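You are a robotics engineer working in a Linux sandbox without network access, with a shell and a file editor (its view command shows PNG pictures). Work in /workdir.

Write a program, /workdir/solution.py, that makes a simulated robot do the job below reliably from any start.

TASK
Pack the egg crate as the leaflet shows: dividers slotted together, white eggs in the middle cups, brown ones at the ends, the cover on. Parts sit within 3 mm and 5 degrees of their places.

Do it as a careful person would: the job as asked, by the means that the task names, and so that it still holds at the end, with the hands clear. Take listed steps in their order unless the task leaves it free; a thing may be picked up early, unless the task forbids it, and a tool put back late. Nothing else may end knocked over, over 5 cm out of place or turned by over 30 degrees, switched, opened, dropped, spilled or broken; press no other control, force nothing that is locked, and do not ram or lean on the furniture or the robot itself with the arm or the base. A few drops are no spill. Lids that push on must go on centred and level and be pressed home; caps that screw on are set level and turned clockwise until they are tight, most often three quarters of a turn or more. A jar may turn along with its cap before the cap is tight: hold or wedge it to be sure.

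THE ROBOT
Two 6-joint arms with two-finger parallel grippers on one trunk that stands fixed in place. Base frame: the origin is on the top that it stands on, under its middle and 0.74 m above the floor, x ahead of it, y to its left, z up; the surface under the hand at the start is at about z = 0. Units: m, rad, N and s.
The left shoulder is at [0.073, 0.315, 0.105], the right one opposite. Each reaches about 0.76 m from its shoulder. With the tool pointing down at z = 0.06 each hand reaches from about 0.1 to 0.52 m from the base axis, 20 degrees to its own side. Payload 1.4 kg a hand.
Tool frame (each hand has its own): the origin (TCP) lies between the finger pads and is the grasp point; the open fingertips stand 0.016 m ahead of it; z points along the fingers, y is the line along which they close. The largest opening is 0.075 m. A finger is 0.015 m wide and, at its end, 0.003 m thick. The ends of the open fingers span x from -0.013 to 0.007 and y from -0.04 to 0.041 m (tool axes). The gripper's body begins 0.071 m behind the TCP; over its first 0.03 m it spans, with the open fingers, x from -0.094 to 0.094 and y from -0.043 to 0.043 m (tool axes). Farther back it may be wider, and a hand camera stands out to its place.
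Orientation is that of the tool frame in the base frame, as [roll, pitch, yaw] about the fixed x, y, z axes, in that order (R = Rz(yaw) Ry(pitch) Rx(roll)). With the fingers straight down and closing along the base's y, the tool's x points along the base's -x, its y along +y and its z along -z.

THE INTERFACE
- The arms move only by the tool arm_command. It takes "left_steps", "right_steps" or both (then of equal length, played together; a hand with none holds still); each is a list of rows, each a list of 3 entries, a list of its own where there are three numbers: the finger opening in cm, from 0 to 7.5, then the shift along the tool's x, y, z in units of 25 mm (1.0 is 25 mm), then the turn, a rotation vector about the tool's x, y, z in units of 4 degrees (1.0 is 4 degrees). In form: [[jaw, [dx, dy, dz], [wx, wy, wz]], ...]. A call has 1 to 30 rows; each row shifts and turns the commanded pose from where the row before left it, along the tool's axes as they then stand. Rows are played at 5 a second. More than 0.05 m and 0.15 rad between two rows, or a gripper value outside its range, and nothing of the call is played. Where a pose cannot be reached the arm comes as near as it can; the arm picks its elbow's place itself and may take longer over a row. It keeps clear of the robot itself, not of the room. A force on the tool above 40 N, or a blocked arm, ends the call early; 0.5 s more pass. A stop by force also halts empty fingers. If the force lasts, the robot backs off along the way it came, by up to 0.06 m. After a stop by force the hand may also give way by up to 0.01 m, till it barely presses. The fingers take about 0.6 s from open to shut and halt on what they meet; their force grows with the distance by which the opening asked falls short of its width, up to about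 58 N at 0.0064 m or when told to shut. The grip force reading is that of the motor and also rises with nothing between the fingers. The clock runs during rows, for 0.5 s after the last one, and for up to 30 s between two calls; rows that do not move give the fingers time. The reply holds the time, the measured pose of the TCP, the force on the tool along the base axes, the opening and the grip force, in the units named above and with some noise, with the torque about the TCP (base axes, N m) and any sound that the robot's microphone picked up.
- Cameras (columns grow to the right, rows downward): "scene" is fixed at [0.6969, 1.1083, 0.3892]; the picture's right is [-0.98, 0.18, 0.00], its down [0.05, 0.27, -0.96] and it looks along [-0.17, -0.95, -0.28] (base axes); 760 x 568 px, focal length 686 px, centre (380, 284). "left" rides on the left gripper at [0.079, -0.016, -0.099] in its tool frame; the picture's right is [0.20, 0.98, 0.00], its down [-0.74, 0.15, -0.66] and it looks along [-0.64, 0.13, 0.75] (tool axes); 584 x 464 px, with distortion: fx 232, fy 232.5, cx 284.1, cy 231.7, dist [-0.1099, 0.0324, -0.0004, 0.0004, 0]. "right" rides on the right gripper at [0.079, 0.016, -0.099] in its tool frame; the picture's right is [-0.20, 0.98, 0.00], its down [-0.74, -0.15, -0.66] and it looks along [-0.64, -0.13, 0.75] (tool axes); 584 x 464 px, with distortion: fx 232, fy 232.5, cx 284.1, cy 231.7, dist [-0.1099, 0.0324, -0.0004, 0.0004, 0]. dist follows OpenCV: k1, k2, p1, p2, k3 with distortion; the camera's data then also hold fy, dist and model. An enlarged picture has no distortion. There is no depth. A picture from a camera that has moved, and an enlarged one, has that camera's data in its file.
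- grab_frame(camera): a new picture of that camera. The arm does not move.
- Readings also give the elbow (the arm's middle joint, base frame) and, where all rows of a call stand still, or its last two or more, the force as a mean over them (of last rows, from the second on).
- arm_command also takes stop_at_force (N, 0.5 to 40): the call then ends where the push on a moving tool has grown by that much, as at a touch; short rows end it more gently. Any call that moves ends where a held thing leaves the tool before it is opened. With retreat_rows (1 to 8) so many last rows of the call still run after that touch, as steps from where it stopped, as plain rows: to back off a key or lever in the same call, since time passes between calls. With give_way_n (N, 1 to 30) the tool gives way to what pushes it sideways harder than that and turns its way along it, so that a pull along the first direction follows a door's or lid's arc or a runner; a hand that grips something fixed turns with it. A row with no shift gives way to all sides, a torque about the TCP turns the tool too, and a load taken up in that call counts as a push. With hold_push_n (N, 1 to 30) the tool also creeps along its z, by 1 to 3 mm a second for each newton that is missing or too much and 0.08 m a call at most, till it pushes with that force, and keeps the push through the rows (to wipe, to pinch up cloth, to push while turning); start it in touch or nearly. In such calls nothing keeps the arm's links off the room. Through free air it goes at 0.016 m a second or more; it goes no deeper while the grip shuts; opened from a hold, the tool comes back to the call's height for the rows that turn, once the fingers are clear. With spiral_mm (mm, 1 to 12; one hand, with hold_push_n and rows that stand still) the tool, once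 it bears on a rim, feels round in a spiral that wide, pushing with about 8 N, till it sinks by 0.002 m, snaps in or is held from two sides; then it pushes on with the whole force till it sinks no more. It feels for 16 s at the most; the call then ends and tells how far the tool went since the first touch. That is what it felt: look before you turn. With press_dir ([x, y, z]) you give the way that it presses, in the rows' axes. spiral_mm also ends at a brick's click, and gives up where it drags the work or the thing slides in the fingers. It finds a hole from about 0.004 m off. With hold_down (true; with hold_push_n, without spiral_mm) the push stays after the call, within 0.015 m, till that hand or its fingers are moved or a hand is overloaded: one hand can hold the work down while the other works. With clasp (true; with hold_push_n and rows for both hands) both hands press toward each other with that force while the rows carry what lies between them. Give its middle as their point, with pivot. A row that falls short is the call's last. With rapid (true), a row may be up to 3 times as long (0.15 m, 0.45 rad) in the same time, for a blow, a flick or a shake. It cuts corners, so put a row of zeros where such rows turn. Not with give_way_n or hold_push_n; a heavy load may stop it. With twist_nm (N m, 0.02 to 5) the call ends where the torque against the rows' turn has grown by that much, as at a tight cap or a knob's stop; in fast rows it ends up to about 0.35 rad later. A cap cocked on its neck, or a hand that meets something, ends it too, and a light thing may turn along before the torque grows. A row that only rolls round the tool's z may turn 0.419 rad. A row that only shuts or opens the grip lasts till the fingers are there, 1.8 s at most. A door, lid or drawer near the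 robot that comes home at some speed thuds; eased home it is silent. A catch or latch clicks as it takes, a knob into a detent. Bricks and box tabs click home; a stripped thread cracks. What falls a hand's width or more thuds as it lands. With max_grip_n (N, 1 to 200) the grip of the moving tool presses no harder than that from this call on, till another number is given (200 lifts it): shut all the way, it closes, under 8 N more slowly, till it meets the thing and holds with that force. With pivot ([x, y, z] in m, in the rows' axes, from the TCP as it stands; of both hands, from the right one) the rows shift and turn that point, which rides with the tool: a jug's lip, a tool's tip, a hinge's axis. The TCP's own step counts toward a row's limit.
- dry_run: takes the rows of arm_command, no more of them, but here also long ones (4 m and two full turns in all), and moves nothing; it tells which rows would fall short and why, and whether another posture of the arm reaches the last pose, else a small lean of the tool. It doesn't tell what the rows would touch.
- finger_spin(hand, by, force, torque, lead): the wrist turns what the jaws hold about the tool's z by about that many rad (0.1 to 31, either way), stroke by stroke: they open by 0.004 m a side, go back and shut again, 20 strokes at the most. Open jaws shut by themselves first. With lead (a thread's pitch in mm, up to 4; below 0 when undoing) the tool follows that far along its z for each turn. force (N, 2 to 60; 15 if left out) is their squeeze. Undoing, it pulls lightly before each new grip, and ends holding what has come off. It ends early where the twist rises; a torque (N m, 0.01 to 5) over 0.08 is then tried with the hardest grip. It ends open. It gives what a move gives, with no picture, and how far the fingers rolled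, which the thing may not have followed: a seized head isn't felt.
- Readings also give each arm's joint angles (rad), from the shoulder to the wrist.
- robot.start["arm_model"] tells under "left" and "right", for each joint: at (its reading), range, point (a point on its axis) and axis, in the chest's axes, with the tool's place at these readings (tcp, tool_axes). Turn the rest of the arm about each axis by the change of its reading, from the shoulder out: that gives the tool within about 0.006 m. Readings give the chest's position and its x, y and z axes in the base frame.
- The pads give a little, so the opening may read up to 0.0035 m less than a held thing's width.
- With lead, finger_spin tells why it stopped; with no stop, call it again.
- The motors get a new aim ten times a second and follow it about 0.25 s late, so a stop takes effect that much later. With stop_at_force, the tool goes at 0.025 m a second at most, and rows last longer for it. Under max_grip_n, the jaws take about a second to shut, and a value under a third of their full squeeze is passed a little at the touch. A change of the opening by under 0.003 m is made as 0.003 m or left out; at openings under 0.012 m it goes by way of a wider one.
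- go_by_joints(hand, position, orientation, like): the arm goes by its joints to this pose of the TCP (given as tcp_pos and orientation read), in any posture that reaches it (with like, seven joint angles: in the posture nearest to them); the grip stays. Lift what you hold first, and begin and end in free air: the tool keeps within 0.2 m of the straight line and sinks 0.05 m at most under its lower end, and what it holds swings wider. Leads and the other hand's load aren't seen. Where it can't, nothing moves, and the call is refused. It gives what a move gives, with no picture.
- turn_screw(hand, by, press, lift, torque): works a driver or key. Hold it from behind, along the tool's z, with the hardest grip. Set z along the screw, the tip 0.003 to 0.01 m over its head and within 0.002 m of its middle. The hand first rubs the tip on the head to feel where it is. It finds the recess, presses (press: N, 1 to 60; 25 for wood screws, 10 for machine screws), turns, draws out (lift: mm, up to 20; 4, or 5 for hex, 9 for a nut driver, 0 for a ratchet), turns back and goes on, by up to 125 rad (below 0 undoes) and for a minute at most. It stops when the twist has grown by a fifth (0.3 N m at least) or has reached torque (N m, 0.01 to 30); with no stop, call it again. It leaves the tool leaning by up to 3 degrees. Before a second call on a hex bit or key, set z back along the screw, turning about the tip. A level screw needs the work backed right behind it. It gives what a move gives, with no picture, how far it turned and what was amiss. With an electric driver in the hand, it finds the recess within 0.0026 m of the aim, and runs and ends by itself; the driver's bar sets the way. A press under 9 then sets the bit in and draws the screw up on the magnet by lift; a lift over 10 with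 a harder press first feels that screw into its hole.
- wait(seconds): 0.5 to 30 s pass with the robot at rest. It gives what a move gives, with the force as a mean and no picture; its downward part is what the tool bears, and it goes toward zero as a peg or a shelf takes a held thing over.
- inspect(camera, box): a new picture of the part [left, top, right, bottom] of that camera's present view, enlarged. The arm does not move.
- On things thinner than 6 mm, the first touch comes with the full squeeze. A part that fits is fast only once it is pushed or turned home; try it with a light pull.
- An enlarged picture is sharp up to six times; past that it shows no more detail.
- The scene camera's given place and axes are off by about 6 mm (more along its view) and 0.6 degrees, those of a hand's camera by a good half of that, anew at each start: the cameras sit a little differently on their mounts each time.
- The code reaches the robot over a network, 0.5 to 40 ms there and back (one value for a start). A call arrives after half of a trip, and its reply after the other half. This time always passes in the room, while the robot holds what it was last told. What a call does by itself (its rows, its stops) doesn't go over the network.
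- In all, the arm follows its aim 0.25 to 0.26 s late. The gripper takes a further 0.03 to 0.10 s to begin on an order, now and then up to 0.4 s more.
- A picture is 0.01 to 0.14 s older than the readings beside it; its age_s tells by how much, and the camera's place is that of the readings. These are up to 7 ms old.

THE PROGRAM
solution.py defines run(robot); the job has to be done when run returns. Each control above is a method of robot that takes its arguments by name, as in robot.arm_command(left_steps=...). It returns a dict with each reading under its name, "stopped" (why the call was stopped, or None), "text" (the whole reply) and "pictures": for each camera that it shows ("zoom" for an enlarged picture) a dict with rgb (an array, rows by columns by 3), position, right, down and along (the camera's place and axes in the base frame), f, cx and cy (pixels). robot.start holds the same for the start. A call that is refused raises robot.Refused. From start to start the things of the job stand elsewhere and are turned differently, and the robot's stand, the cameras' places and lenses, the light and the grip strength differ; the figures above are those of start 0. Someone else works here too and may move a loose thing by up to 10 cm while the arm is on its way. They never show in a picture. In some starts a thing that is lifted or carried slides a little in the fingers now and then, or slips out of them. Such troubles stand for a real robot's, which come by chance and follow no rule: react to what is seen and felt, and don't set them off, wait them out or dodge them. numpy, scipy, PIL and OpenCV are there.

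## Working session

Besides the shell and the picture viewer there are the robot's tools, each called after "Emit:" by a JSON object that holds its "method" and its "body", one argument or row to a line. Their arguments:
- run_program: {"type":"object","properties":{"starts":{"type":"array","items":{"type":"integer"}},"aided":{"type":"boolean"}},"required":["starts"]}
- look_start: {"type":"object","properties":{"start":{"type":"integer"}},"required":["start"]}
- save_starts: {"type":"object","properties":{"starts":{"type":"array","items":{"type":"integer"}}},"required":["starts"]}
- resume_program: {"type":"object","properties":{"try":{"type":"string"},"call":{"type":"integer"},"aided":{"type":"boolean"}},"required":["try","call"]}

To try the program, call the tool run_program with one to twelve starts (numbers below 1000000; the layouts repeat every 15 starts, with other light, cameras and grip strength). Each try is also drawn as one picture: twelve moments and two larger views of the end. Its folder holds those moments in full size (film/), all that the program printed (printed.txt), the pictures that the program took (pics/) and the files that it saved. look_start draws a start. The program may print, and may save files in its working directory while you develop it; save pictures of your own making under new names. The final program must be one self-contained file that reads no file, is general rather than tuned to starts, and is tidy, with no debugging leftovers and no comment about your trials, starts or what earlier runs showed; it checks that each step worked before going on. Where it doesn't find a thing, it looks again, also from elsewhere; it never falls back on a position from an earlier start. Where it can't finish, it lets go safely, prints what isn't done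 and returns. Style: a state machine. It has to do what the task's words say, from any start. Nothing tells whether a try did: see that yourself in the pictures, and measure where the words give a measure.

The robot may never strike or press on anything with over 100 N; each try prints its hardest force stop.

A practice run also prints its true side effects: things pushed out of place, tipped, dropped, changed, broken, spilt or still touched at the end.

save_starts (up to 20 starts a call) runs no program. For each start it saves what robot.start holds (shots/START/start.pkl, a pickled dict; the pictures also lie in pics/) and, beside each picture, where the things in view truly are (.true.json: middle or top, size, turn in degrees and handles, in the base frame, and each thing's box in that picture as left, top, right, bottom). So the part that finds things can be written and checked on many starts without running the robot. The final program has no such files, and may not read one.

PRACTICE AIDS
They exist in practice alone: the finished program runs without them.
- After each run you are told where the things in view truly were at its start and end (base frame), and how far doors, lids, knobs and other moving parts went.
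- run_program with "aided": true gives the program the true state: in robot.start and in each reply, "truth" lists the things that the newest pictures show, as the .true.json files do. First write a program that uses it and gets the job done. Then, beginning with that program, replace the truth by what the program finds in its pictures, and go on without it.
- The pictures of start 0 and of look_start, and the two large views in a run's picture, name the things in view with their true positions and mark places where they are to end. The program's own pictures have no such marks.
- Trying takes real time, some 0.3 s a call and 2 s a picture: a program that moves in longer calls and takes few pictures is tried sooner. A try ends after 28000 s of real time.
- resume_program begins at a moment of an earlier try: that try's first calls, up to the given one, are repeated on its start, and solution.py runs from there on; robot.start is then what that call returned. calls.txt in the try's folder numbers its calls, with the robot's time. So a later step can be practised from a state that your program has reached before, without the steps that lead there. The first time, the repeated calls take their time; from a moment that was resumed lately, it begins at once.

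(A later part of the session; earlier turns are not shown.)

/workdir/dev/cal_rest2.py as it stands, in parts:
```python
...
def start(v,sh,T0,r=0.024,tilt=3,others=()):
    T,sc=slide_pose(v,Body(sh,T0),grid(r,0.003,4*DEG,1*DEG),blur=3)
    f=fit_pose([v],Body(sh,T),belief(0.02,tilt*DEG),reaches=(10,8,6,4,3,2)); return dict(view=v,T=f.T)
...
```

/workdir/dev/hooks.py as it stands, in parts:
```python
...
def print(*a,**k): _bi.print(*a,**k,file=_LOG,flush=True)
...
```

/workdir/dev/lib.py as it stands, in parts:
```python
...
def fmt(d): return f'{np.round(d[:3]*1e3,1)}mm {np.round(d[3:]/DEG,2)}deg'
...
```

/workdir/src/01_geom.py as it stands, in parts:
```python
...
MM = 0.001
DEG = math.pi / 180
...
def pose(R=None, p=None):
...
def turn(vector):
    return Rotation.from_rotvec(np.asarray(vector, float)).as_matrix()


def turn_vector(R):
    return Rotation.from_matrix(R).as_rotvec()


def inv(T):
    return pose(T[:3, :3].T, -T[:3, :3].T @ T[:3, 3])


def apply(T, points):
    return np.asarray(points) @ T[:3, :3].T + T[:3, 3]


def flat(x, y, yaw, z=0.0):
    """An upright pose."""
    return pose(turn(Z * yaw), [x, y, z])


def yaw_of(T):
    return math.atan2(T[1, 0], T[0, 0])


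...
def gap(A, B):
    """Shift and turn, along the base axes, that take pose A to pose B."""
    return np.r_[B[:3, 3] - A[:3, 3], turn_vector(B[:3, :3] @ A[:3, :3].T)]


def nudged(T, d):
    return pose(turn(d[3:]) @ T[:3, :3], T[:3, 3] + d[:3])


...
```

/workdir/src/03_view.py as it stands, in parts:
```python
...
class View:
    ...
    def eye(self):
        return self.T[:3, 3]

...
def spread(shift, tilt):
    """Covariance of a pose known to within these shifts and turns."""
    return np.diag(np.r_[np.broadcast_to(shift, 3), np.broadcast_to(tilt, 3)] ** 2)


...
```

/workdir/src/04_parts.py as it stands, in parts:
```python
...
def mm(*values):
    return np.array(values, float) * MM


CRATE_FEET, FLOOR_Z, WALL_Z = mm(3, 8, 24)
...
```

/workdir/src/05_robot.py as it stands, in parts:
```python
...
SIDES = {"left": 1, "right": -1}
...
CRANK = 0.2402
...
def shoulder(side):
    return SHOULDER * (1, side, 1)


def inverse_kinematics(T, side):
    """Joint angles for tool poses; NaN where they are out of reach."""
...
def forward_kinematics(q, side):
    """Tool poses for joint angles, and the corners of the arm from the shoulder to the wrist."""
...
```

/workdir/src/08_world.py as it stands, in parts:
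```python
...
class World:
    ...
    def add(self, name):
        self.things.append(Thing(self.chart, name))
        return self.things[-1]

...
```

```bash
cd /workdir; head -c 9000 runs/021_start6/log.txt | cut -c1-190; ls runs/021_start6 | head -20; ls -la runs/0{17,18,19,20,21}*/obs.pkl
```

```text
== search call None cpu 0
     find v1 scene leaflet at [ 509.55 -114.91    3.19] s1.00 n226
     confirm v2 scene leaflet at [ 510.81 -110.92    4.76] s0.83 n187
     find v1 scene cover at [734.41 333.06   2.62] s0.72 n457
     find v1 scene cover at [733.57 349.36   9.35] s0.30 n209
     find v1 scene cover at [734.41 333.07   2.64] s0.72 n457
     find v1 scene cover at [736.17 342.42   7.22] s0.19 n124
     confirm v3 scene cover at [734.49 331.67   2.  ] s0.75 n456
     find v1 scene crate at [450.35 147.78   2.32] s0.80 n662
     confirm v4 scene crate at [450.46 148.96   2.85] s0.92 n691
     find v1 scene G:board at [184.97  46.72   2.72] s0.68 n261
     find v1 scene G:board at [503.72 360.23 -37.05] s0.23 n146
     find v1 scene G:board at [556.62 322.58 -59.62] s0.27 n146
     find v1 scene G:board at [531.41 412.83 -21.62] s0.14 n78
     confirm v5 scene G:board at [183.91  43.34   0.49] s0.48 n207
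     find v1 scene G:rack at [551.   462.22  -3.97] s0.60 n550
     find v1 scene G:rack at [551.   460.8   -5.04] s0.82 n756
     find v1 scene G:rack at [521.63 335.55 -79.8 ] s0.27 n273
     find v1 scene G:rack at [ 528.8   306.91 -115.68] s0.24 n223
     confirm v6 scene G:rack at [551.22 464.99  -2.32] s0.78 n717
     confirm v6 scene G:rack at [551.05 463.34  -3.34] s0.48 n440
   see v7 left left: s0.75 n103 (-6.9 2.4 0.7 | 0.30 0.75 0.15)
   see v7 left rack: s0.89 n150 (14.5 -6.5 23.3 | -1.08 -3.99 0.79)
   see v7 left crate: s0.83 n562 (-1.8 -2.6 3.0 | -0.41 -0.12 0.13)
   see v7 left cover: s0.97 n71 (0.2 -0.4 0.6 | -0.10 -0.18 -0.01)
   see v7 left leaflet: s0.95 n105 (1.4 1.3 1.8 | -0.21 -0.16 0.11)
     find v7 left G:board at [186.58  40.04   1.33] s0.61 n249
     find v7 left G:board at [247.31  32.8    9.65] s0.14 n80
     find v7 left G:board at [240.38  49.25   9.31] s0.28 n167
     find v7 left G:board at [198.61  41.05  -3.33] s0.23 n99
     confirm v8 left G:board at [186.47  39.37   1.03] s0.53 n220
   see v9 left board: s0.72 n126 (-0.4 0.6 1.1 | -0.21 -0.20 -0.09)
     count_eggs v9 left brown at [214.5  122.3   38.88] s0.31 n20
     count_eggs v9 left white at [269.19  68.15  38.23] s1.00 n54
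     count_eggs v9 left brown at [214.69  13.07  38.29] s0.89 n48
   see v10 left left: s0.79 n97 (-0.1 0.2 0.1 | 0.39 0.03 0.04)
   see v10 left rack: s0.00 n0 (0.1 0.6 0.2 | 0.06 -0.00 -0.03)
   see v10 left board: s0.73 n166 (-9.6 -18.3 9.0 | -1.94 0.23 0.05)
   see v10 left crate: s0.86 n713 (-0.3 0.8 -0.3 | 0.48 -0.04 0.31)
   see v10 left cover: s0.91 n99 (0.4 -0.6 0.7 | -0.14 -0.14 -0.06)
   see v10 left leaflet: s0.93 n94 (2.0 -1.6 -0.9 | 0.09 -0.16 0.08)
   see v11 left board: s0.70 n187 (-0.5 0.3 0.4 | -0.28 -0.21 -0.08)
     count_eggs v11 left white at [197.92 123.95  36.4 ] s0.25 n15
     count_eggs v11 left brown at [146.13  67.7   37.7 ] s0.95 n61
     count_eggs v11 left white at [91.19 12.74 38.31] s1.00 n64
     count_eggs v11 left brown at [146.36 -42.28  37.77] s0.96 n25
   see v12 right right: s0.88 n118 (-3.2 -1.7 -0.3 | -0.49 0.26 0.04)
   see v12 right rack: s0.88 n29 (13.3 19.2 43.5 | 3.14 -1.38 -0.23)
   see v12 right board: s0.77 n205 (7.9 10.6 1.7 | 0.11 1.33 0.08)
   see v12 right crate: s0.76 n623 (0.5 -0.5 1.2 | -0.63 -0.46 -0.06)
   see v12 right cover: s0.95 n41 (0.7 -0.3 0.8 | 0.13 -0.08 -0.11)
   see v12 right leaflet: s1.00 n108 (-0.6 0.5 0.8 | -0.31 0.11 -0.28)
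   see v13 right board: s0.67 n201 (-0.5 0.4 -0.7 | 0.22 0.25 0.08)
   see v14 left left: s0.88 n120 (-0.1 -0.1 -0.5 | -0.25 0.35 0.10)
   see v14 left rack: s0.73 n71 (-8.0 12.3 -8.5 | 1.23 1.24 0.25)
   see v14 left board: s0.00 n0 (0.1 0.1 -0.2 | 0.02 0.01 0.00)
   see v14 left crate: s0.88 n313 (-3.4 1.8 -0.7 | 0.40 0.27 -0.32)
   see v14 left cover: s0.73 n228 (-0.9 -0.6 -0.5 | -0.11 0.25 -0.21)
   see v14 left leaflet: s0.00 n0 (-0.5 0.1 0.6 | -0.08 0.02 -0.05)
     refined v15 left brown at [253.17 328.76  28.05] s1.00 n59 axis [ 0.01 -0.01  1.  ]
     refined v15 left brown at [258.3  329.71  26.12] s0.16 n10 axis [1.   0.05 0.05]
     refined v15 left brown at [257.1  327.63  23.84] s0.12 n8 axis [0.65 0.76 0.01]
     refined v15 left brown at [259.3  328.07  21.23] s0.11 n7 axis [-0.35  0.78  0.51]
     refined v15 left brown at [261.2  328.94  22.48] s0.14 n9 axis [-0.72  0.63  0.27]
     refined v15 left brown at [254.86 328.72  32.21] s0.83 n44 axis [-0.78 -0.07  0.62]
     refined v15 left brown at [258.22 329.93  25.22] s0.69 n44 axis [-0.83 -0.18  0.53]
     refined v15 left brown at [255.72 330.72  28.13] s0.09 n6 axis [-0.01 -0.99  0.13]
     refined v15 left brown at [260.11 331.27  19.98] s0.08 n5 axis [ 0.71 -0.7   0.1 ]
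   missing [] leaf 10/-0.2 cove 10/0.3 crat 10/-0.3 long 10/-0.1 w10 b9 b10 w10 b9 b11(tilt 0/0 h-48)
== choose call 21 cpu 13
   PLAN left long at [573.87 437.74   6.01] BY_EDGE cost 2.15 tilt 20 -> long [440.82 151.17  10.48]
== take call 21 cpu 13
   see v16 left left: s0.75 n134 (-0.2 0.1 -0.1 | 0.13 0.13 -0.02)
   see v16 left rack: s0.11 n20 (15.4 -1.6 7.0 | 4.40 -1.52 -0.80)
   see v16 left long: s0.18 n37 (17.1 1.6 9.6 | 1.29 0.55 0.60)
   see v16 left long wide: s0.36 n123 (-10.6 21.9 14.7 | -14.93 -2.84 6.09)
   JUMP long
Setback: things have moved.
== recover call 23 cpu 14
== choose call 24 cpu 14
   PLAN left long at [565.5  450.38  16.01] BY_EDGE cost 2.35 tilt 33 -> long [438.79 154.33  10.45]
== take call 24 cpu 14
   see v17 left left: s0.81 n143 (0.3 0.1 -0.3 | -0.08 -0.00 0.10)
   see v17 left rack: s0.02 n4 (-6.7 9.2 -0.3 | -0.10 -0.21 2.38)
   see v17 left long: s0.16 n60 (-2.2 5.9 -0.2 | 2.37 -0.94 -1.26)
   see v17 left long wide: s0.31 n119 (-6.9 10.2 -8.5 | 19.86 2.31 -8.51)
   see v18 left rack: s0.08 n12 (-9.8 2.0 1.5 | -0.06 0.21 1.24)
   see v18 left long: s0.44 n142 (3.8 17.2 -16.3 | 1.22 -1.53 -2.34)
   see v18 left long wide: s0.37 n104 (-3.5 17.6 -13.5 | 2.39 17.42 -1.65)
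   JUMP long
      grip (0, 200) -> 3.4 51.3
    long TRUE d[-21.17  29.87  54.49] tilt 0 (est 16.3)
== put call 36 cpu 15
   see v19 left crate: s0.11 n43 (12.9 -6.7 -7.8 | -2.10 -0.23 0.35)
   see v19 left crate wide: s0.96 n331 (7.7 -40.5 -6.4 | -6.96 -1.72 -0.05)
   JUMP crate
   see v19 left long: s0.38 n61 (1.1 3.0 -0.5 | 1.61 0.25 1.60)
   see v19 left long wide: s0.47 n84 (0.9 5.4 -4.1 | 1.31 2.43 2.49)
   JUMP long
Setback: things have moved.
== recover call 38 cpu 16
== choose call 39 cpu 16
== put call 39 cpu 16
   see v20 left crate: s0.97 n481 (-0.2 -2.6 -1.3 | -0.75 -0.16 -0.55)
   see v20 left long: s0.51 n85 (0.2 0.7 -0.9 | 0.10 0.69 -0.38)
   see v20 left long wide: s0.48 n82 (0.9 2.0 -1.0 | 1.32 1.71 -0.87)
   see v21 left crate: s0.88 n500 (-0.0 -0.8 0.4 | -0.22 -0.03 -0.10)
   see v21 left long: s0.40 n67 (-0.6 -0.9 0.7 | -0.03 -0.13 -0.02)
   see v21 left long wide: s0.44 n74 (-0.7 -0.8 0.8 | -0.27 -0.52 0.21)
      steer z 34.9 miss (-0.0 -0.3 -12.3 | -0.00 0.08 -0.07) drop 7.0 Fz 0.1
      steer z 30.6 miss (-0.1 0.2 -10.1 | 0.11 0.21 -0.03) drop 5.1 Fz 0.9
      steer z 28.5 miss (-0.0 0.6 -9.1 | 0.10 0.18 0.09) drop 5.1 Fz 0.2
      steer z 24.7 miss (0.0 0.1 -7.2 | 0.08 0.04 0.02) drop 5.1 Fz 0.1
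      steer z 23.3 miss (-0.2 0.5 -6.5 | 0.10 0.07 0.06) drop 5.1 Fz 1.4
      steer z 21.9 miss (0.1 0.3 -5.8 | 0.08 0.04 0.02) drop 5.1 Fz 0.6
      steer z 19.3 miss (0.8 0.2 -4.5 | -0.07 -0.15 0.07) drop 8.1 Fz 0.6
      steer z 16.9 miss (0.2 0.3 -3.3 | -0.07 -0.15 0.07) drop 9.6 Fz 3.6
      steer z 16.9 miss (-0.0 0.2 -3.3 | 0.01 0.15 0.09) drop 11.1 Fz 4.8
      steer z 16.5 miss (-0.3 -0.0 -3.1 | 0.05 0.16 0.05) drop 12.6 Fz 4.5
      steer z 16.4 miss (-0.3 -0.0 -3.0 | 0.05 0.16 0.05) drop 14.1 Fz 4.5
      steer z 15.4 miss (-0.5 -0.1 -2.5 | 0.04 0.24 0.07) drop 11.1 Fz 4.8
      steer z 15.6 miss (0.1 0.5 -2.6 | -0.13 -0.01 -0.11) drop 11.2 Fz 5.5
      grip (0.012,) -> 12.2 0.0
   see v22 left crate: s0.98 n541 (0.1 2.0 -0.2 | -0.13 0.01 0.20)
   see v22 left long: s0.40 n154 (0.5 1.1 0.0 | 0.14 0.24 -0.37)
   see v22 left long wide: s0.48 n188 (4.7 4.2 6.4 | -3.25 3.73 -0.73)
   JUMP long
The long one doesn't sit well.
    long TRUE d[-134.01 -306.2    11.35] tilt 0 (est 5.6)
== choose call 59 cpu 18
   PLAN right long at [448.04 127.97  17.41] BY_EDGE cost 2.17 tilt 30 -> long [444.23 125.03  10.33]
== take call 59 cpu 18
   see v23 right right: s0.85 n143 (-0.4 -0.4 0.1 | -0.24 -0.14 0.13)
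   see v23 right crate: s0.40 n220 (-16.0 7.1 3.1 | 0.34 -1.05 0.16)
   see v23 right crate wide: s0.95 n619 (1.4 30.7 3.3 | 0.43 -0.87 0.18)
   JUMP crate
   see v23 right long: s0.50 n210 (-2.0 -1.7 2.6 | 0.43 0.84 -0.09)
   see v23 right long wide: s0.52 n216 (-0.2 -1.0 0.7 | 4.54 -6.77 -1.03)
Setback: things have moved.
== recover call 62 cpu 19
== choose call 63 cpu 19
   PLAN left long at [447.29 154.58  18.55] BY_EDGE cost 2.07 tilt 5 -> long [444.3 152.6  10.4]
== take call 63 cpu 19
   see v24 left left: s0.73 n127 (-0.1 -0.2 0.3 | -0.15 0.09 -0.06)
   see v24 left crate: s0.98 n525 (1.2 -23.0 4.4 | 0.37 -0.86 0.04)
   JUMP crate
   see v24 left long
calls.txt
cases.pkl
film
film.png
log.txt
obs.pkl
pics
printed.txt
solution.py
v001.jpg
v002.jpg
v003.jpg
v004.jpg
v005.jpg
v006.jpg
v007.jpg
v008.jpg
v009.jpg
v010.jpg
v011.jpg
-rw-r--r-- 1 agent agent    1536 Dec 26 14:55 runs/017_start0/obs.pkl
-rw-r--r-- 1 agent agent    1536 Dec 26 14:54 runs/017_start1/obs.pkl
-rw-r--r-- 1 agent agent    1536 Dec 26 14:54 runs/017_start10/obs.pkl
-rw-r--r-- 1 agent agent    1536 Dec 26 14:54 runs/017_start11/obs.pkl
-rw-r--r-- 1 agent agent    1536 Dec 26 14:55 runs/017_start12/obs.pkl
-rw-r--r-- 1 agent agent    1536 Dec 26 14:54 runs/017_start14/obs.pkl
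-rw-r--r-- 1 agent agent    1536 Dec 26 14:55 runs/017_start28/obs.pkl
-rw-r--r-- 1 agent agent    1536 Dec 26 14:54 runs/017_start3/obs.pkl
-rw-r--r-- 1 agent agent    1536 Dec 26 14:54 runs/017_start5/obs.pkl
-rw-r--r-- 1 agent agent    1536 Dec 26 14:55 runs/017_start6/obs.pkl
-rw-r--r-- 1 agent agent    1536 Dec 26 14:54 runs/017_start8/obs.pkl
-rw-r--r-- 1 agent agent    1536 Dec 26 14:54 runs/017_start9/obs.pkl
-rw-r--r-- 1 agent agent       5 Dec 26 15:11 runs/018_start0/obs.pkl
-rw-r--r-- 1 agent agent       5 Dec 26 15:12 runs/018_start14/obs.pkl
-rw-r--r-- 1 agent agent       5 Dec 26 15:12 runs/018_start8/obs.pkl
-rw-r--r-- 1 agent agent       5 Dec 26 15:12 runs/018_start9/obs.pkl
-rw-r--r-- 1 agent agent       5 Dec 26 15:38 runs/019_start2/obs.pkl
-rw-r--r-- 1 agent agent  126474 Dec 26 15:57 runs/020_start0/obs.pkl
-rw-r--r-- 1 agent agent   11887 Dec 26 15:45 runs/020_start3/obs.pkl
-rw-r--r-- 1 agent agent    7345 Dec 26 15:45 runs/020_start6/obs.pkl
-rw-r--r-- 1 agent agent       5 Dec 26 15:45 runs/020_start8/obs.pkl
-rw-r--r-- 1 agent agent 3274038 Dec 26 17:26 runs/021_start3/obs.pkl
-rw-r--r-- 1 agent agent   51582 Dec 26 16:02 runs/021_start6/obs.pkl
-rw-r--r-- 1 agent agent  121218 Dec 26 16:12 runs/021_start8/obs.pkl
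-rw-r--r-- 1 agent agent  110307 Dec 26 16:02 runs/021_start9/obs.pkl
```

```bash
cd /workdir; cat dev/lib.py dev/kin0.py dev/fake.py dev/mont.py
```

```text
import glob,pickle,json,sys,time
for _f in sorted(glob.glob('/workdir/src/[01]*.py')):
    exec(compile(open(_f).read(),_f,'exec'))
sys.path.insert(0,'/workdir/dev')
from mont import mont
np.set_printoptions(precision=3,suppress=True,linewidth=170)
def load_shots(run): return {s['tag']:s for s in pickle.load(open(glob.glob(f'/workdir/runs/{run:03d}_*/shots.pkl')[0],'rb'))}
def draw(view,bodies,k=1,others=(),crop=None,found=True):
    im=cv2.resize(view.rgb,None,fx=k,fy=k,interpolation=cv2.INTER_CUBIC) if k!=1 else view.rgb.copy()
    for b in bodies:
        e=Edges(view,b,[o for o in list(bodies)+list(others) if o is not b])
        if not len(e): continue
        px=view.project(apply(b.T,e.points)); f,m=e.search(b.T,1.5,0.6)
        for p,q,mm in zip(px,f,m):
            ok=mm>0.4 and np.linalg.norm(p-q)<1.05
            c=(p+0.5)*k-0.5
            cv2.circle(im,(int(c[0]*16),int(c[1]*16)),14,(0,255,0) if ok else (255,0,0),-1,cv2.LINE_AA,4)
    if crop: im=im[crop[1]*k:crop[3]*k,crop[0]*k:crop[2]*k]
    return im
def truth_T(th,z=0): return flat(th['centre'][0],th['centre'][1],th['yaw']*DEG,z)
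def fmt(d): return f'{np.round(d[:3]*1e3,1)}mm {np.round(d[3:]/DEG,2)}deg'
def calibrate(make,par,items,prior,fixed=(),rounds=4,others=lambda it:(),verbose=True):
    """items: list of dict(view,T). Bundle-adjust shape parameters."""
    names=[k for k in par if k not in fixed]
    for rnd in range(rounds):
        sh=make(**par); shs=[make(**{**par,k:par[k]+0.002}) for k in names]
        n=len(names); H=np.eye(n)/3**2; g=np.zeros(n)
        for it in items:
            v=it['view']
            f=fit_pose([v],Body(sh,it['T']),prior,others(it),reaches=(4,2,1.5) if rnd<2 else (2,1.5)); it['T']=T=f.T; it['fit']=f
            e=Edges(v,Body(sh,T),others(it)); reach=[5,3,2,1.5,1.5,1.5,1.5,1.5][rnd]
            px,m=e.search(T,reach,0.6); miss,J=e.linearised(T,px)
            eye=apply(inv(T),v.eye); p0=v.project(apply(T,e.points))
            Js=np.column_stack([((v.project(apply(T,s.edges(eye)[0][e.index]))-p0)*e.across).sum(1)/0.002 if len(s.edges(eye)[0])==len(sh.edges(eye)[0]) else np.zeros(len(e)) for s in shs])
            w=m/(1+(miss/(0.5*reach))**2)**2/0.6**2
            A=J.T@(J*w[:,None])+prior; B=J.T@(Js*w[:,None]); C=Js.T@(Js*w[:,None])
            H+=C-B.T@np.linalg.solve(A,B); g+=Js.T@(w*miss)-B.T@np.linalg.solve(A,J.T@(w*miss))
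        d=np.linalg.solve(H,g); sd=np.sqrt(np.diag(np.linalg.inv(H)))
        for k,x in zip(names,d): par[k]+=x
    if verbose:
        print({k:f'{par[k]:.2f}±{s:.2f}' for k,s in zip(names,sd)})
        print([f"{it['fit'].support:.2f}/{it['fit'].misfit:.2f}" for it in items])
    return par
def load_pic(path):
    d=json.load(open(path[:-4]+'.json')); d={k:(np.array(v) if isinstance(v,list) else v) for k,v in d.items()}
    d['rgb']=cv2.imread(path)[...,::-1].copy(); return d
def reading(r,h): return pose(Rotation.from_euler('xyz',r[h+'_orientation']).as_matrix(),r[h+'_tcp_pos'])
def load_start(s):
    d=pickle.load(open(f'/workdir/shots/{s}/start.pkl','rb'))
    d['truth']=json.load(open(f'/workdir/shots/{s}/pics/000_scene.true.json'))['things']; return d
def render(view,bodies,step=2):
    u,v=np.meshgrid(np.arange(0,view.width,step),np.arange(0,view.height,step)); px=np.c_[u.ravel(),v.ravel()]
    d,n,s,i=cast_all(bodies,view.eye,view.rays(px))
    return i.reshape(u.shape),n.reshape(u.shape+(3,))
def outline(view,bodies,im=None):
    i,n=render(view,bodies,1); im=view.rgb.copy() if im is None else im
    e=np.zeros(i.shape,bool); e[1:]|=i[1:]!=i[:-1]; e[:,1:]|=i[:,1:]!=i[:,:-1]
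    im[e]=(0,255,0); return im
import types as _ty
_m=_ty.ModuleType('sol'); sys.modules['sol']=_m
for _c in (Shape,EggShape,Group,Body): setattr(_m,_c.__name__,_c)
def load_cases(run,start=None):
    C=[]
    for f in sorted(glob.glob(f'/workdir/runs/{run:03d}_start{"*" if start is None else start}/cases.pkl')):
        views={}
        for c in pickle.load(open(f,'rb')): c['run']=f.split('/')[-2]; C.append(c)
    return C
def case_view(c):
    v=View(c['pic']); v.T=c['VT']; return v
import math, numpy as np, cv2
from scipy.spatial.transform import Rotation as Rot
def pose(R=None,p=None):
    T=np.eye(4)
    if R is not None: T[:3,:3]=R
    if p is not None: T[:3,3]=p
    return T
def inv(T):
    return pose(T[:3,:3].T,-T[:3,:3].T@T[:3,3])
def rv(v): return Rot.from_rotvec(v).as_matrix()
def vr(R): return Rot.from_matrix(R).as_rotvec()
def reading(r,h):
    return pose(Rot.from_euler('xyz',r[h+'_orientation']).as_matrix(),r[h+'_tcp_pos'])
def fk_poe(m,chest,q):
    T=np.eye(4)
    for a,p,ax,qq in zip(m['at'],m['point'],m['axis'],q):
        ax=np.array(ax,float)
        if not ax.any(): continue
        R=rv(ax/np.linalg.norm(ax)*(qq-a)); p=np.array(p)
        T=T@pose(R,p-R@p)
    T=T@pose(np.array(m['tool_axes']).T,m['tcp'])
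    T[:3,3]+=chest
    return T
def down(yaw,tilt=0,lean=0):
    "tool -x along yaw; tilt: fingers swing toward yaw"
    return Rot.from_euler('z',yaw).as_matrix()@rv([0,-tilt,0])@rv([lean,0,0])@np.diag([-1.,1,-1])
def rows_between(A,B,jaw,step=0.03,ang=0.12):
    d=np.linalg.norm(B[:3,3]-A[:3,3]); w=vr(A[:3,:3].T@B[:3,:3])
    n=max(1,int(math.ceil(max(d/step,np.linalg.norm(w)/ang))))
    out=[];P=A
    for i in range(1,n+1):
        Q=pose(A[:3,:3]@rv(w*i/n),A[:3,3]+(B[:3,3]-A[:3,3])*i/n)
        D=inv(P)@Q
        out.append([jaw,(D[:3,3]/0.025).tolist(),(vr(D[:3,:3])/math.radians(4)).tolist()]);P=Q
    return out
L1,L2,L3,SH,BEND=0.264,0.2522,0.074,0.02,0.2402
WR=np.array([-0.044,0,-0.1663])
def ik(T,side):
    "side +1 left, -1 right. returns 7 joints or nan"
    T=np.asarray(T); R=T[...,:3,:3]; W=T[...,:3,3]+R@WR-np.array([0.06,0.3*side,0.105])
    phi=np.arctan2(W[...,1],W[...,0]); c,s=np.cos(phi),np.sin(phi)
    er=np.stack([c,s,0*c],-1); et=np.stack([-s,c,0*c],-1)
    z=R[...,:,2]; x=R[...,:,0]
    beta=np.arcsin(np.clip((z*et).sum(-1),-1,1)); th=np.arctan2((z*er).sum(-1),z[...,2])%(2*np.pi)
    r=np.hypot(W[...,0],W[...,1])-SH-L3*np.sin(th); h=W[...,2]-L3*np.cos(th)
    d2=r*r+h*h; ce=(d2-L1*L1-L2*L2)/(2*L1*L2)
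    e=np.where(abs(ce)<=1,np.arccos(np.clip(ce,-1,1)),np.nan)
    q2=np.arctan2(r,h)-np.arctan2(L2*np.sin(e),L1+L2*np.cos(e)); q3=e+BEND; q4=th-q2-q3
    x0=er*np.cos(th)[...,None]-np.array([0,0,1.])*np.sin(th)[...,None]
    gam=np.arctan2((np.cross(x0,x)*z).sum(-1),(x0*x).sum(-1))
    return np.stack([-side*phi,q2,0*q2,q3,q4,np.pi/2+side*beta,-side*gam],-1)
exec(open('/workdir/dev/lib.py').read())
class Fake:
    class Refused(Exception): pass
    def __init__(s,n): s.start=load_start(n)
    def grab_frame(s,camera): return s.start
def fake_world(n,packed=False):
    r=Fake(n); w=World(r); T=r.start['truth']
    def get(k): return [t for t in T if k in t['name']]
    for th,k,z in((w.crate,'egg crate',CRATE_FEET),(w.cover,'crate cover',0),(w.leaflet,'leaflet',0)):
        if get(k): th.put(Table,truth_T(get(k)[0],z),resting(1e-3,.01))
    if get('leaflet'): pass
    L,S=get('long div'),get('short div')
    if L and len(S)==2:
        mid=min(S,key=lambda s:np.linalg.norm(np.subtract(s['centre'],L[0]['centre'])))
        d=np.subtract(L[0]['centre'],mid['centre']); w.rack.put(Table,flat(*mid['centre'][:2],math.atan2(d[1],d[0])-math.pi/2),resting(1e-3,.01))
    E=get('hen'); on=[e for e in E if abs(e['centre'][2]-.038)<.002]
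    best=None
    for c in BOARD_CUPS:
        B=flat(*on[0]['centre'][:2],on[0]['yaw']*DEG)@pose(p=-c*(1,1,0))
        k=sum(min(np.linalg.norm(apply(B,c2)-e['centre']) for c2 in BOARD_CUPS)<.004 for e in on)
        if best is None or k>best[0]: best=(k,B)
    w.board.put(Table,best[1],resting(1e-3,.01))
    w.things=[t for t in w.things if t.name!='egg']
    if packed:
        for t,g in zip(w.named('long','short'),w.goals): w.seat(t,g,g.offset)
    if packed==2:
        for g in w.goals[3:9]: w.seat(w.add(g.kind),g,g.offset)
    else:
        for e in E:
            t=w.add(e['name'].split()[0])
            if e in on:
                c=min(w.cups,key=lambda c:np.linalg.norm(c.T[:3,3]-e['centre'])); w.seat(t,c,c.offset)
            else: t.put(Table,pose(turn(Z*e['yaw']*DEG)@turn(Y*e['tilt']*DEG),e['centre']),resting(1e-3,.01))
    return w
def hname(h): return [k for k,v in globals().items() if v is h and k.startswith('BY')][0]
def show(p):
    if not p: return 'None'
    T=p.thing.T@p.hold
    return f"{p.arm.name} {hname(p.handling)} c{p.cost:.2f} tilt {angle(T[:3,2],-Z)/DEG:.0f} hold {p.hold[:3,3]*1e3} -> {p.place.kind} {p.place.T[:2,3]*1e3} {yaw_of(p.place.T)/DEG:.0f}"
import sys,pickle,cv2,numpy as np
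def mont(ims,cols,out,labels=None,scale=1):
    H=max(i.shape[0] for i in ims);W=max(i.shape[1] for i in ims)
    rows=(len(ims)+cols-1)//cols
    M=np.zeros((rows*H,cols*W,3),np.uint8)
    for k,i in enumerate(ims):
        i=np.ascontiguousarray(i).copy()
        if labels: cv2.putText(i,str(labels[k]),(4,16),0,0.55,(255,255,0),1,cv2.LINE_AA)
        M[k//cols*H:k//cols*H+i.shape[0],k%cols*W:k%cols*W+i.shape[1]]=i
    if scale!=1: M=cv2.resize(M,None,fx=scale,fy=scale,interpolation=cv2.INTER_AREA)
    cv2.imwrite(out,M[...,::-1])
if __name__=='__main__':
    S=pickle.load(open(sys.argv[1],'rb')); tags=sys.argv[4:]
    S=[s for t in tags for s in S if s['tag']==t] if tags else S
    mont([s['pic']['rgb'] for s in S],int(sys.argv[3]),sys.argv[2],[s['tag'] for s in S])
```

```bash
cd /workdir; cat > dev/err2.py <<'EOF'
exec(open('/workdir/dev/lib.py').read())
from scipy.optimize import least_squares
def axes_points(q,side):
    T,J=forward_kinematics(q,side)
    h=q[0]; out=X*math.cos(h)+Y*math.sin(h); t=np.cross(Z,out)
    pitch=q[1]+q[2]+q[3]+CRANK
    x0=out*math.cos(pitch)-Z*math.sin(pitch)
    ax=[Z,t,t,t,-x0,T[:3,2]]
    pts=[shoulder(side),J[0],J[1],J[3],J[4],J[4]]
    return T,J,np.array(ax),np.array(pts)
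def torques(q,side):
    T,J,ax,pts=axes_points(q,side)
    masses=[(1,(J[0]+J[1])/2,0.5),(2,(J[1]+J[3])/2,0.5),(3,(J[3]+J[4])/2,0.35),(4,J[4],0.3),(5,apply(T,mm(-35,0,-110)),0.8)]
    return np.array([sum(np.cross(p-pts[j],-Z*9.81*m)@ax[j] for k,p,m in masses if k>=j) for j in range(6)])
def load(run):
    O=pickle.load(open(f'/workdir/runs/{run}/obs.pkl','rb')); out=[]; seen=set()
    for o in O:
        if o['name'] not in('crate','rack','board','cover','leaflet') or o['s']<0.6 or o['count']<120: continue
        key=(o['arm'],o['name'],tuple(np.round(o['read'][:3,3]/0.01)))
        if key in seen: continue
        seen.add(key); s=SIDES[o['arm']]
        o['q']=inverse_kinematics(o['read'],s); o['tau']=torques(o['q'],s); o['side']=s
        o['lagq']=inverse_kinematics(o['aim'],s)-o['q']
        o['F0']=inv(forward_kinematics(o['q'],s)[0])@o['read']
        w,V=np.linalg.eigh(np.linalg.inv(9*np.linalg.inv(o['info']+1e-3*np.eye(6))+spread(.5*MM,.15*DEG))); o['W']=(V*np.sqrt(w)).T
        out.append(o)
    return out
if __name__=='__main__':
  for run in sys.argv[1:]:
    O=load(run); print(run,len(O))
    for o in O:
        B=o['read']@o['given']@o['rel']
        print(o['n'],o['arm'][0],o['name'][:5],o['load'],f"{o['s']:.2f}",o['count'],'q',np.round(o['q']/DEG),'B',fmt(np.r_[B[:3,3],turn_vector(B[:3,:3]@turn(-Z*yaw_of(B)))[:2],yaw_of(B)]))
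EOF
python3 dev/err2.py 021_start6 | cut -c1-170
```

```text
021_start6 17
7 l rack None 0.89 150 q [-15. -26.  91.  81.  -0.  -0.] B [557.9 465.5  22.5]mm [  -0.98   -3.72 -134.14]deg
7 l crate None 0.83 562 q [-15. -26.  91.  81.  -0.  -0.] B [460.5 145.9  25.2]mm [-1.04 -3.65 54.56]deg
9 l board None 0.72 126 q [-15. -26.  91.  81.  -0.  -0.] B [195.   36.1   9.5]mm [-1.5  -3.99 45.82]deg
10 l board None 0.73 166 q [-65. -26.  90.  81.  -0.  -0.] B [179.9  16.6  23. ]mm [-5.33 -1.28 45.69]deg
10 l crate None 0.86 713 q [-65. -26.  90.  81.  -0.  -0.] B [446.1 126.2  18.5]mm [-5.01 -1.   54.4 ]deg
12 r board None 0.77 205 q [ 60. -25.  90.  81.   0.  -0.] B [184.9  59.3  14.7]mm [ 2.81 -0.46 45.1 ]deg
12 r crate None 0.76 623 q [ 60. -25.  90.  81.   0.  -0.] B [452.1 164.9  26.8]mm [ 2.35 -1.   53.52]deg
14 l crate None 0.88 313 q [ 35. -25.  90.  81.   0.   0.] B [456.5 172.7   7.5]mm [ 3.34 -2.39 54.76]deg
14 l cover None 0.73 228 q [ 35. -25.  90.  81.   0.   0.] B [738.3 358.   27.2]mm [  3.17  -2.36 -59.82]deg
19 l crate long 0.96 331 q [-34.  26.  67.  73.  44. -88.] B [452.9 129.3   6.7]mm [-3.13 -4.02 54.2 ]deg
20 l crate long 0.97 481 q [-36.  25.  68.  66.  40. -89.] B [451.8 127.2   7.2]mm [-3.54 -3.94 54.25]deg
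21 l crate long 0.88 500 q [-37.  25.  75.  58.  40. -89.] B [449.6 128.5   7.5]mm [-3.6  -3.94 54.28]deg
22 l crate None 0.98 541 q [-36.  25.  70.  64.  40. -89.] B [451.4 129.3   7.4]mm [-3.62 -3.92 54.45]deg
23 r crate None 0.95 619 q [46. 56. 15. 63.  5. -4.] B [453.  161.   13.5]mm [ 2.24 -1.98 53.22]deg
24 l crate None 0.98 525 q [-16.  30.  57.  74.   3. -70.] B [454.8 136.5   8.1]mm [-1.42 -3.91 54.54]deg
25 l crate None 0.96 477 q [-33.  32.  55.  80.  -1.  94.] B [457.7 138.9   9. ]mm [-2.65 -3.57 54.32]deg
26 l crate None 0.96 431 q [-17.  30.  56.  70.  14. -69.] B [457.3 137.1   7.4]mm [-1.51 -4.23 54.84]deg
```

```bash
cd /workdir; cat > dev/err3.py <<'EOF'
exec(open('/workdir/dev/err2.py').read().split("if __name__")[0])
def fit(O,use,show=False):
    names=sorted({o['name'] for o in O}); arms=sorted({o['arm'] for o in O})
    B0={n:np.median([ (lambda B:[B[0,3],B[1,3]])(o['read']@o['given']@o['rel']) for o in O if o['name']==n],axis=0) for n in names}
    NA=6+6+6+6+6
    def unpack(x): return {a:x[i*NA:(i+1)*NA] for i,a in enumerate(arms)},{n:x[len(arms)*NA+3*i:][:3] for i,n in enumerate(names)}
    Y0={n:[yaw_of(o['read']@o['given']@o['rel']) for o in O if o['name']==n][0] for n in names}
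    sig=np.r_[np.full(6,use.get('off',0)*DEG),np.full(3,use.get('tp',0)*MM),np.full(3,use.get('tr',0)*DEG),np.full(6,use.get('flex',0)*DEG)*[0,.3,.3,1,1,1],np.full(6,use.get('back',0)*DEG),np.full(3,use.get('bp',0)*MM),np.full(3,use.get('br',0)*DEG)]
    Q=np.array([o['q'] for o in O]); TAU=np.array([o['tau'] for o in O]); CB=np.array([o['given']@o['rel'] for o in O]); F0=np.array([o['F0'] for o in O]); W=np.array([o['W'] for o in O])
    def errs(x):
        A,Bs=unpack(x); out=np.zeros((len(O),6)); 
        for a in arms:
            k=np.array([o['arm']==a for o in O]); p=A[a]*sig
            dq=p[:6]+p[12:18]*TAU[k]+p[18:24]*np.tanh(TAU[k]/0.05)
            C=nudged(np.eye(4),p[24:30]); S=pose(p=shoulder(SIDES[a]))
            F=S@C@inv(S)@forward_kinematics(Q[k]+dq,SIDES[a])[0]@F0[k]@nudged(np.eye(4),p[6:12])
            B=F@CB[k]
            for i,b,f in zip(np.flatnonzero(k),B,F):
                n=O[i]['name']; u=Bs[n]; yaw=Y0[n]+u[2]; yaw+=round((yaw_of(b)-yaw)/math.pi)*math.pi
                g=gap(flat(B0[n][0]+u[0],B0[n][1]+u[1],yaw,CRATE_FEET*(n=='crate')),b)
                R=(f@O[i]['given'])[:3,:3]; out[i]=np.r_[g[:3]@R,g[3:]@R]
        return out
    def res(x):
        r=np.einsum('nij,nj->ni',W,errs(x)); r=r/np.sqrt(1+(r**2).sum(1,keepdims=True)/60)
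        return np.r_[r.ravel(),x[:len(arms)*NA]]
    o=least_squares(res,np.zeros(len(arms)*NA+3*len(names)),x_scale=np.r_[np.ones(len(arms)*NA),np.tile([.005,.005,.01],len(names))],max_nfev=25)
    e=errs(o.x); A,Bs=unpack(o.x)
    print(use,f'cost {2*o.cost:.0f} n{len(O)} median {np.median(np.linalg.norm(e[:,:3],axis=1))*1e3:.1f}mm {np.median(np.linalg.norm(e[:,3:],axis=1))/DEG:.2f}deg  p90 {np.quantile(np.linalg.norm(e[:,:3],axis=1),.9)*1e3:.1f} {np.quantile(np.linalg.norm(e[:,3:],axis=1),.9)/DEG:.2f}')
    if show:
        for a in arms:
            p=A[a]*sig; print('   ',a,'off',np.round(p[:6]/DEG,1),'tool',fmt(p[6:12]),'flex',np.round(p[12:18]/DEG,2),'back',np.round(p[18:24]/DEG,2),'base',fmt(p[24:]))
    return e,A,Bs
if __name__=='__main__':
  for run in sys.argv[1:]:
    O=load(run)
    if 'start3' in run: O=[o for o in O if o['n']<400]
    if run=='020_start0' or 'start8' in run: O=[o for o in O if o['name']!='cover']
    print(run)
    fit(O,dict(tp=6,tr=3)); fit(O,dict(tp=4,tr=1,off=2),1); fit(O,dict(tp=4,tr=1,off=2,flex=1),1); fit(O,dict(tp=4,tr=1,off=2,flex=1,back=.5,bp=2,br=.5),1)
EOF
time python3 dev/err3.py 021_start6 020_start0 021_start8 021_start9 021_start3 | cut -c1-260
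```

```text
021_start6
{'tp': 6, 'tr': 3} cost 604 n17 median 5.6mm 2.07deg  p90 23.3 6.18
{'tp': 4, 'tr': 1, 'off': 2} cost 189 n17 median 1.3mm 0.68deg  p90 7.3 2.18
    left off [ 1.1 -0.2  1.2  4.1 -0.6  0.6] tool [-3.7  0.2  0.6]mm [ 0.22 -1.11  0.13]deg flex [ 0.  0. -0.  0. -0. -0.] back [ 0. -0.  0. -0. -0.  0.] base [ 0.  0. -0.]mm [ 0. -0. -0.]deg
    right off [ 1.5  0.2  0.9  2.1 -0.6 -0.3] tool [ 1.9 -1.1 -2.4]mm [-0.43 -0.34 -0.02]deg flex [ 0. -0. -0. -0. -0.  0.] back [-0.  0.  0.  0. -0.  0.] base [ 0. -0.  0.]mm [ 0. -0.  0.]deg
{'tp': 4, 'tr': 1, 'off': 2, 'flex': 1} cost 172 n17 median 1.1mm 0.63deg  p90 5.4 1.96
    left off [ 1.  -1.1  1.4  3.4 -0.6  0.5] tool [-4.5 -0.1 -0.6]mm [ 0.21 -0.87  0.13]deg flex [ 0.    0.11  0.09  0.98 -0.59 -0.  ] back [ 0. -0.  0.  0.  0.  0.] base [0. 0. 0.]mm [0. 0. 0.]deg
    right off [ 1.3 -0.7  1.   1.5 -0.3 -0.3] tool [ 1.6 -0.8 -1.4]mm [-0.17 -0.24 -0.03]deg flex [-0.    0.04  0.14  0.59 -0.07  0.  ] back [ 0.  0. -0. -0.  0. -0.] base [ 0. -0.  0.]mm [-0. -0.  0.]deg
{'tp': 4, 'tr': 1, 'off': 2, 'flex': 1, 'back': 0.5, 'bp': 2, 'br': 0.5} cost 51 n17 median 0.7mm 0.19deg  p90 1.8 0.44
    left off [ 1.   0.3  0.7  3.2 -0.7  0.7] tool [-4.9 -0.5  2.1]mm [ 0.07 -0.06  0.2 ]deg flex [-0.    0.08  0.17  0.32 -0.65  0.05] back [0.   0.02 0.04 0.12 0.33 0.23] base [0.2 0.3 0.3]mm [ 0.5  -1.56  0.06]deg
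    right off [ 0.9 -0.3  0.7  1.3 -0.  -0.2] tool [ 1.  -0.3 -1.1]mm [-0.12  0.16 -0.04]deg flex [-0.    0.04  0.09  0.39 -0.07  0.01] back [-0.   -0.02  0.05  0.08 -0.31  0.04] base [-0.2 -0.3  0. ]mm [-0.08 -0.2   0.05]deg
020_start0
{'tp': 6, 'tr': 3} cost 993 n51 median 2.1mm 0.68deg  p90 5.5 1.77
{'tp': 4, 'tr': 1, 'off': 2} cost 534 n51 median 1.0mm 0.39deg  p90 5.3 1.26
    left off [0.  0.  0.2 1.2 1.2 1.1] tool [ 1.9 -0.2 -1.7]mm [0.08 0.13 0.3 ]deg flex [-0. -0. -0. -0. -0.  0.] back [-0. -0. -0. -0. -0. -0.] base [0. 0. 0.]mm [0. 0. 0.]deg
{'tp': 4, 'tr': 1, 'off': 2, 'flex': 1} cost 492 n51 median 0.8mm 0.37deg  p90 5.3 1.30
    left off [ 0.  -1.2  1.3  1.1  1.2  1.1] tool [ 2.3 -0.3  0.1]mm [0.04 0.23 0.28]deg flex [ 0.    0.09 -0.15  0.97  0.6   0.01] back [ 0.  0.  0. -0.  0. -0.] base [-0.  0. -0.]mm [0. 0. 0.]deg
{'tp': 4, 'tr': 1, 'off': 2, 'flex': 1, 'back': 0.5, 'bp': 2, 'br': 0.5} cost 148 n51 median 0.7mm 0.21deg  p90 1.3 0.37
    left off [ 0.   0.6 -0.1  1.   1.   1.1] tool [ 1.8 -0.  -1.3]mm [0.16 0.49 0.27]deg flex [ 0.    0.06  0.1   0.52  0.7  -0.  ] back [-0.    0.03 -0.01  0.06 -0.1  -0.02] base [-0.   0.  -2.4]mm [ 0.06 -1.52  0.  ]deg
021_start8
{'tp': 6, 'tr': 3} cost 557 n32 median 1.9mm 1.34deg  p90 4.0 2.28
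{'tp': 4, 'tr': 1, 'off': 2} cost 175 n32 median 0.9mm 0.38deg  p90 1.7 0.66
    left off [ 0.   0.5 -0.1 -1.9 -0.2 -1.9] tool [ 3.3 -3.1 -8.1]mm [-0.7   0.34 -0.32]deg flex [-0.  0.  0.  0. -0. -0.] back [-0.  0.  0. -0.  0. -0.] base [0. 0. 0.]mm [-0.  0.  0.]deg
{'tp': 4, 'tr': 1, 'off': 2, 'flex': 1} cost 143 n32 median 0.8mm 0.43deg  p90 1.3 0.74
    left off [ 0.  -0.5 -0.2 -1.8 -0.2 -1.6] tool [ 3.1 -3.4 -7.4]mm [-0.64  0.25 -0.24]deg flex [-0.    0.12  0.12  0.6   0.2  -0.1 ] back [-0. -0.  0.  0. -0. -0.] base [-0. -0.  0.]mm [-0.  0. -0.]deg
{'tp': 4, 'tr': 1, 'off': 2, 'flex': 1, 'back': 0.5, 'bp': 2, 'br': 0.5} cost 112 n32 median 0.7mm 0.33deg  p90 1.3 0.58
    left off [-0.   0.6 -0.1 -1.8 -0.4 -1.6] tool [ 3.1 -3.1 -6.3]mm [-0.54  0.2  -0.25]deg flex [ 0.    0.06  0.08  0.48  0.18 -0.07] back [-0.    0.03 -0.    0.06  0.09 -0.36] base [ 0.  -0.   0.8]mm [-0.03 -0.91 -0.  ]deg
021_start9
{'tp': 6, 'tr': 3} cost 347 n31 median 5.2mm 0.68deg  p90 8.7 1.18
{'tp': 4, 'tr': 1, 'off': 2} cost 136 n31 median 3.2mm 0.55deg  p90 4.4 1.02
    left off [-1.7 -0.5 -1.6 -2.3 -1.1  0.8] tool [-1.2 -0.4  2.2]mm [ 0.36 -0.61  0.21]deg flex [ 0.  0.  0.  0. -0.  0.] back [-0.  0.  0. -0. -0. -0.] base [ 0. -0.  0.]mm [-0.  0.  0.]deg
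    right off [-2.  -1.2  1.   0.2  0.  -1. ] tool [-2.4 -2.2  0.4]mm [-0.52  0.64 -0.14]deg flex [ 0. -0. -0.  0.  0. -0.] back [ 0. -0.  0. -0.  0.  0.] base [-0.  0. -0.]mm [-0.  0. -0.]deg
{'tp': 4, 'tr': 1, 'off': 2, 'flex': 1} cost 123 n31 median 2.8mm 0.63deg  p90 4.5 1.03
    left off [-1.8 -0.3 -1.8 -2.2 -1.   0.8] tool [-1.3 -0.3  1.5]mm [ 0.43 -0.62  0.2 ]deg flex [ 0.    0.08  0.02 -0.14 -0.16 -0.  ] back [ 0.  0. -0.  0.  0.  0.] base [ 0.  0. -0.]mm [-0.  0. -0.]deg
    right off [-2.1 -1.6  0.9 -0.3  0.1 -1. ] tool [-2.8 -2.2  0.7]mm [-0.42  0.67 -0.14]deg flex [ 0.   -0.09  0.18  0.47  0.03 -0.01] back [-0. -0. -0. -0.  0.  0.] base [-0. -0. -0.]mm [-0.  0. -0.]deg
{'tp': 4, 'tr': 1, 'off': 2, 'flex': 1, 'back': 0.5, 'bp': 2, 'br': 0.5} cost 68 n31 median 1.6mm 0.43deg  p90 3.7 1.00
    left off [-1.4  0.  -1.4 -2.2 -1.3  0.8] tool [-1.5 -0.   1.1]mm [ 0.23 -0.71  0.21]deg flex [ 0.    0.08 -0.06 -0.3  -0.09 -0.01] back [ 0.    0.   -0.09  0.08 -0.44 -0.04] base [-0.3  0.6 -0.4]mm [ 0.1  -0.32 -0.09]deg
    right off [-1.8 -0.9  0.9 -0.4  0.1 -0.9] tool [-2.6 -1.7  0.9]mm [-0.33  0.61 -0.14]deg flex [ 0.   -0.    0.09  0.44  0.02 -0.  ] back [ 0.   -0.06  0.05  0.09  0.09 -0.01] base [ 0.3 -0.6 -0.6]mm [-0.   -0.68 -0.11]deg
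021_start3
{'tp': 6, 'tr': 3} cost 1357 n102 median 3.8mm 0.77deg  p90 8.2 1.84
{'tp': 4, 'tr': 1, 'off': 2} cost 994 n102 median 3.1mm 0.83deg  p90 6.3 1.69
    left off [-0.9 -0.1 -0.7 -0.3 -0.1 -0.5] tool [-2.  -2.1  4.5]mm [-0.2  -0.5  -0.03]deg flex [ 0. -0. -0.  0.  0. -0.] back [-0.  0.  0. -0. -0. -0.] base [0. 0. 0.]mm [-0.  0.  0.]deg
    right off [ 0.6 -0.9  0.2  0.9 -2.   0.5] tool [ 0.2 -1.8 -0.4]mm [ 0.13 -0.79  0.22]deg flex [-0.  0.  0. -0.  0. -0.] back [-0.  0.  0.  0. -0. -0.] base [-0.  0. -0.]mm [-0.  0.  0.]deg
{'tp': 4, 'tr': 1, 'off': 2, 'flex': 1} cost 926 n102 median 2.8mm 0.75deg  p90 6.1 1.72
    left off [-1.1 -1.3  0.5 -1.6  0.2 -0.6] tool [-4.  -2.9 -0.2]mm [ 0.08  0.11 -0.02]deg flex [-0.    0.13  0.14  0.12 -0.98  0.11] back [-0.  0. -0.  0.  0.  0.] base [ 0. -0. -0.]mm [ 0. -0. -0.]deg
    right off [ 0.6 -0.9 -0.2  0.4 -1.9  0.5] tool [-0.5 -1.7 -0.7]mm [ 0.17 -0.75  0.21]deg flex [-0.   -0.18  0.23  0.27  0.18 -0.01] back [-0. -0. -0.  0.  0. -0.] base [0. 0. 0.]mm [-0. -0. -0.]deg
{'tp': 4, 'tr': 1, 'off': 2, 'flex': 1, 'back': 0.5, 'bp': 2, 'br': 0.5} cost 299 n102 median 1.8mm 0.41deg  p90 5.0 0.93
    left off [-0.3  0.2  0.6 -1.8  0.2 -0.4] tool [-3.5 -3.3  1.2]mm [0.47 0.   0.06]deg flex [ 0.    0.07  0.05  0.14  0.68 -0.06] back [-0.    0.01  0.04  0.02  0.55 -0.28] base [-0.  -2.2 -0.6]mm [ 0.19 -1.3  -0.02]deg
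    right off [ 0.1 -0.8  0.  -0.1 -1.6  0.4] tool [-0.6 -2.1  0.4]mm [ 0.24 -0.71  0.2 ]deg flex [-0.    0.37  0.22  0.71  0.05 -0.02] back [ 0.   -0.05  0.   -0.07  0.25 -0.12] base [0.  2.2 0.6]mm [ 0.1  -1.07  0.01]deg
real	1m0.095s
user	1m26.038s
sys	0m0.054s
```

```bash
cd /workdir; cat > dev/err4.py <<'EOF'
exec(open('/workdir/dev/err3.py').read().split("if __name__")[0])
for run in sys.argv[1:]:
    O=load(run)
    if 'start3' in run: O=[o for o in O if o['n']<400]
    if run=='020_start0' or 'start8' in run: O=[o for o in O if o['name']!='cover']
    print(run)
    fit(O,dict(tp=4,tr=.6,off=2,bp=3,br=2),1); fit(O,dict(tp=4,tr=.6,off=2,flex=1,bp=3,br=2),1); e,A,B=fit(O,dict(tp=4,tr=.6,off=2,flex=1,back=.5,bp=3,br=2),1)
    if 'start9' in run:
        for o,x in zip(O,e): print(o['n'],o['arm'][0],o['name'],o['load'],np.round(o['q']/DEG),fmt(x))
EOF
time python3 dev/err4.py 021_start6 020_start0 021_start8 021_start9 021_start3 | cut -c1-260; python3 - <<'EOF'
import pickle
for s in (0,3,6,8,9):
    d=pickle.load(open(f'/workdir/shots/{s}/start.pkl','rb')); print(s,d['chest position'],d['chest axes'],d['arm_model']['left']['point'][:2],d['arm_model']['left']['axis'][:2])
EOF
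```

```text
0 [-0.0, -0.0001, 0.1051] [[1.0, 0.0, 0.0], [0.0, 1.0, 0.0], [0.0, 0.0, 1.0]] [[0.06, 0.3, -0.0409], [0.0726, 0.3155, 0.0]] [[0.0, 0.0, -1.0], [-0.7755, 0.6314, 0.0]]
3 [-0.0001, 0.0001, 0.1049] [[1.0, 0.0, 0.0], [0.0, 1.0, 0.0], [0.0, 0.0, 1.0]] [[0.06, 0.3, -0.0409], [0.0719, 0.3161, 0.0]] [[0.0, 0.0, -1.0], [-0.8039, 0.5948, 0.0]]
6 [-0.0001, -0.0001, 0.105] [[1.0, 0.0, 0.0], [0.0, 1.0, 0.0], [0.0, 0.0, 1.0]] [[0.06, 0.3, -0.0409], [0.071, 0.3167, 0.0]] [[0.0, 0.0, -1.0], [-0.8372, 0.5469, 0.0]]
8 [0.0, 0.0001, 0.1051] [[1.0, 0.0, 0.0], [0.0, 1.0, 0.0], [0.0, 0.0, 1.0]] [[0.06, 0.3, -0.0409], [0.08, 0.2998, 0.0]] [[0.0, 0.0, -1.0], [0.0071, 1.0, 0.0]]
9 [-0.0, -0.0, 0.1048] [[1.0, 0.0, 0.0], [0.0, 1.0, 0.0], [0.0, 0.0, 1.0]] [[0.06, 0.3, -0.0409], [0.0733, 0.3149, 0.0]] [[0.0, 0.0, -1.0], [-0.7483, 0.6634, 0.0]]Traceback (most recent call last):
  File "/workdir/dev/err4.py", line 1, in <module>
    exec(open('/workdir/dev/err3.py').read().split("if __name__")[0])
    ~~~~^^^^^^^^^^^^^^^^^^^^^^^^^^^^^^^^^^^^^^^^^^^^^^^^^^^^^^^^^^^^^
  File "<string>", line 1
    exec(open('/workdir/dev/err2.py').read().split("
                                                   ^
SyntaxError: unterminated string literal (detected at line 1)

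real	0m0.033s
user	0m0.021s
sys	0m0.012s
```

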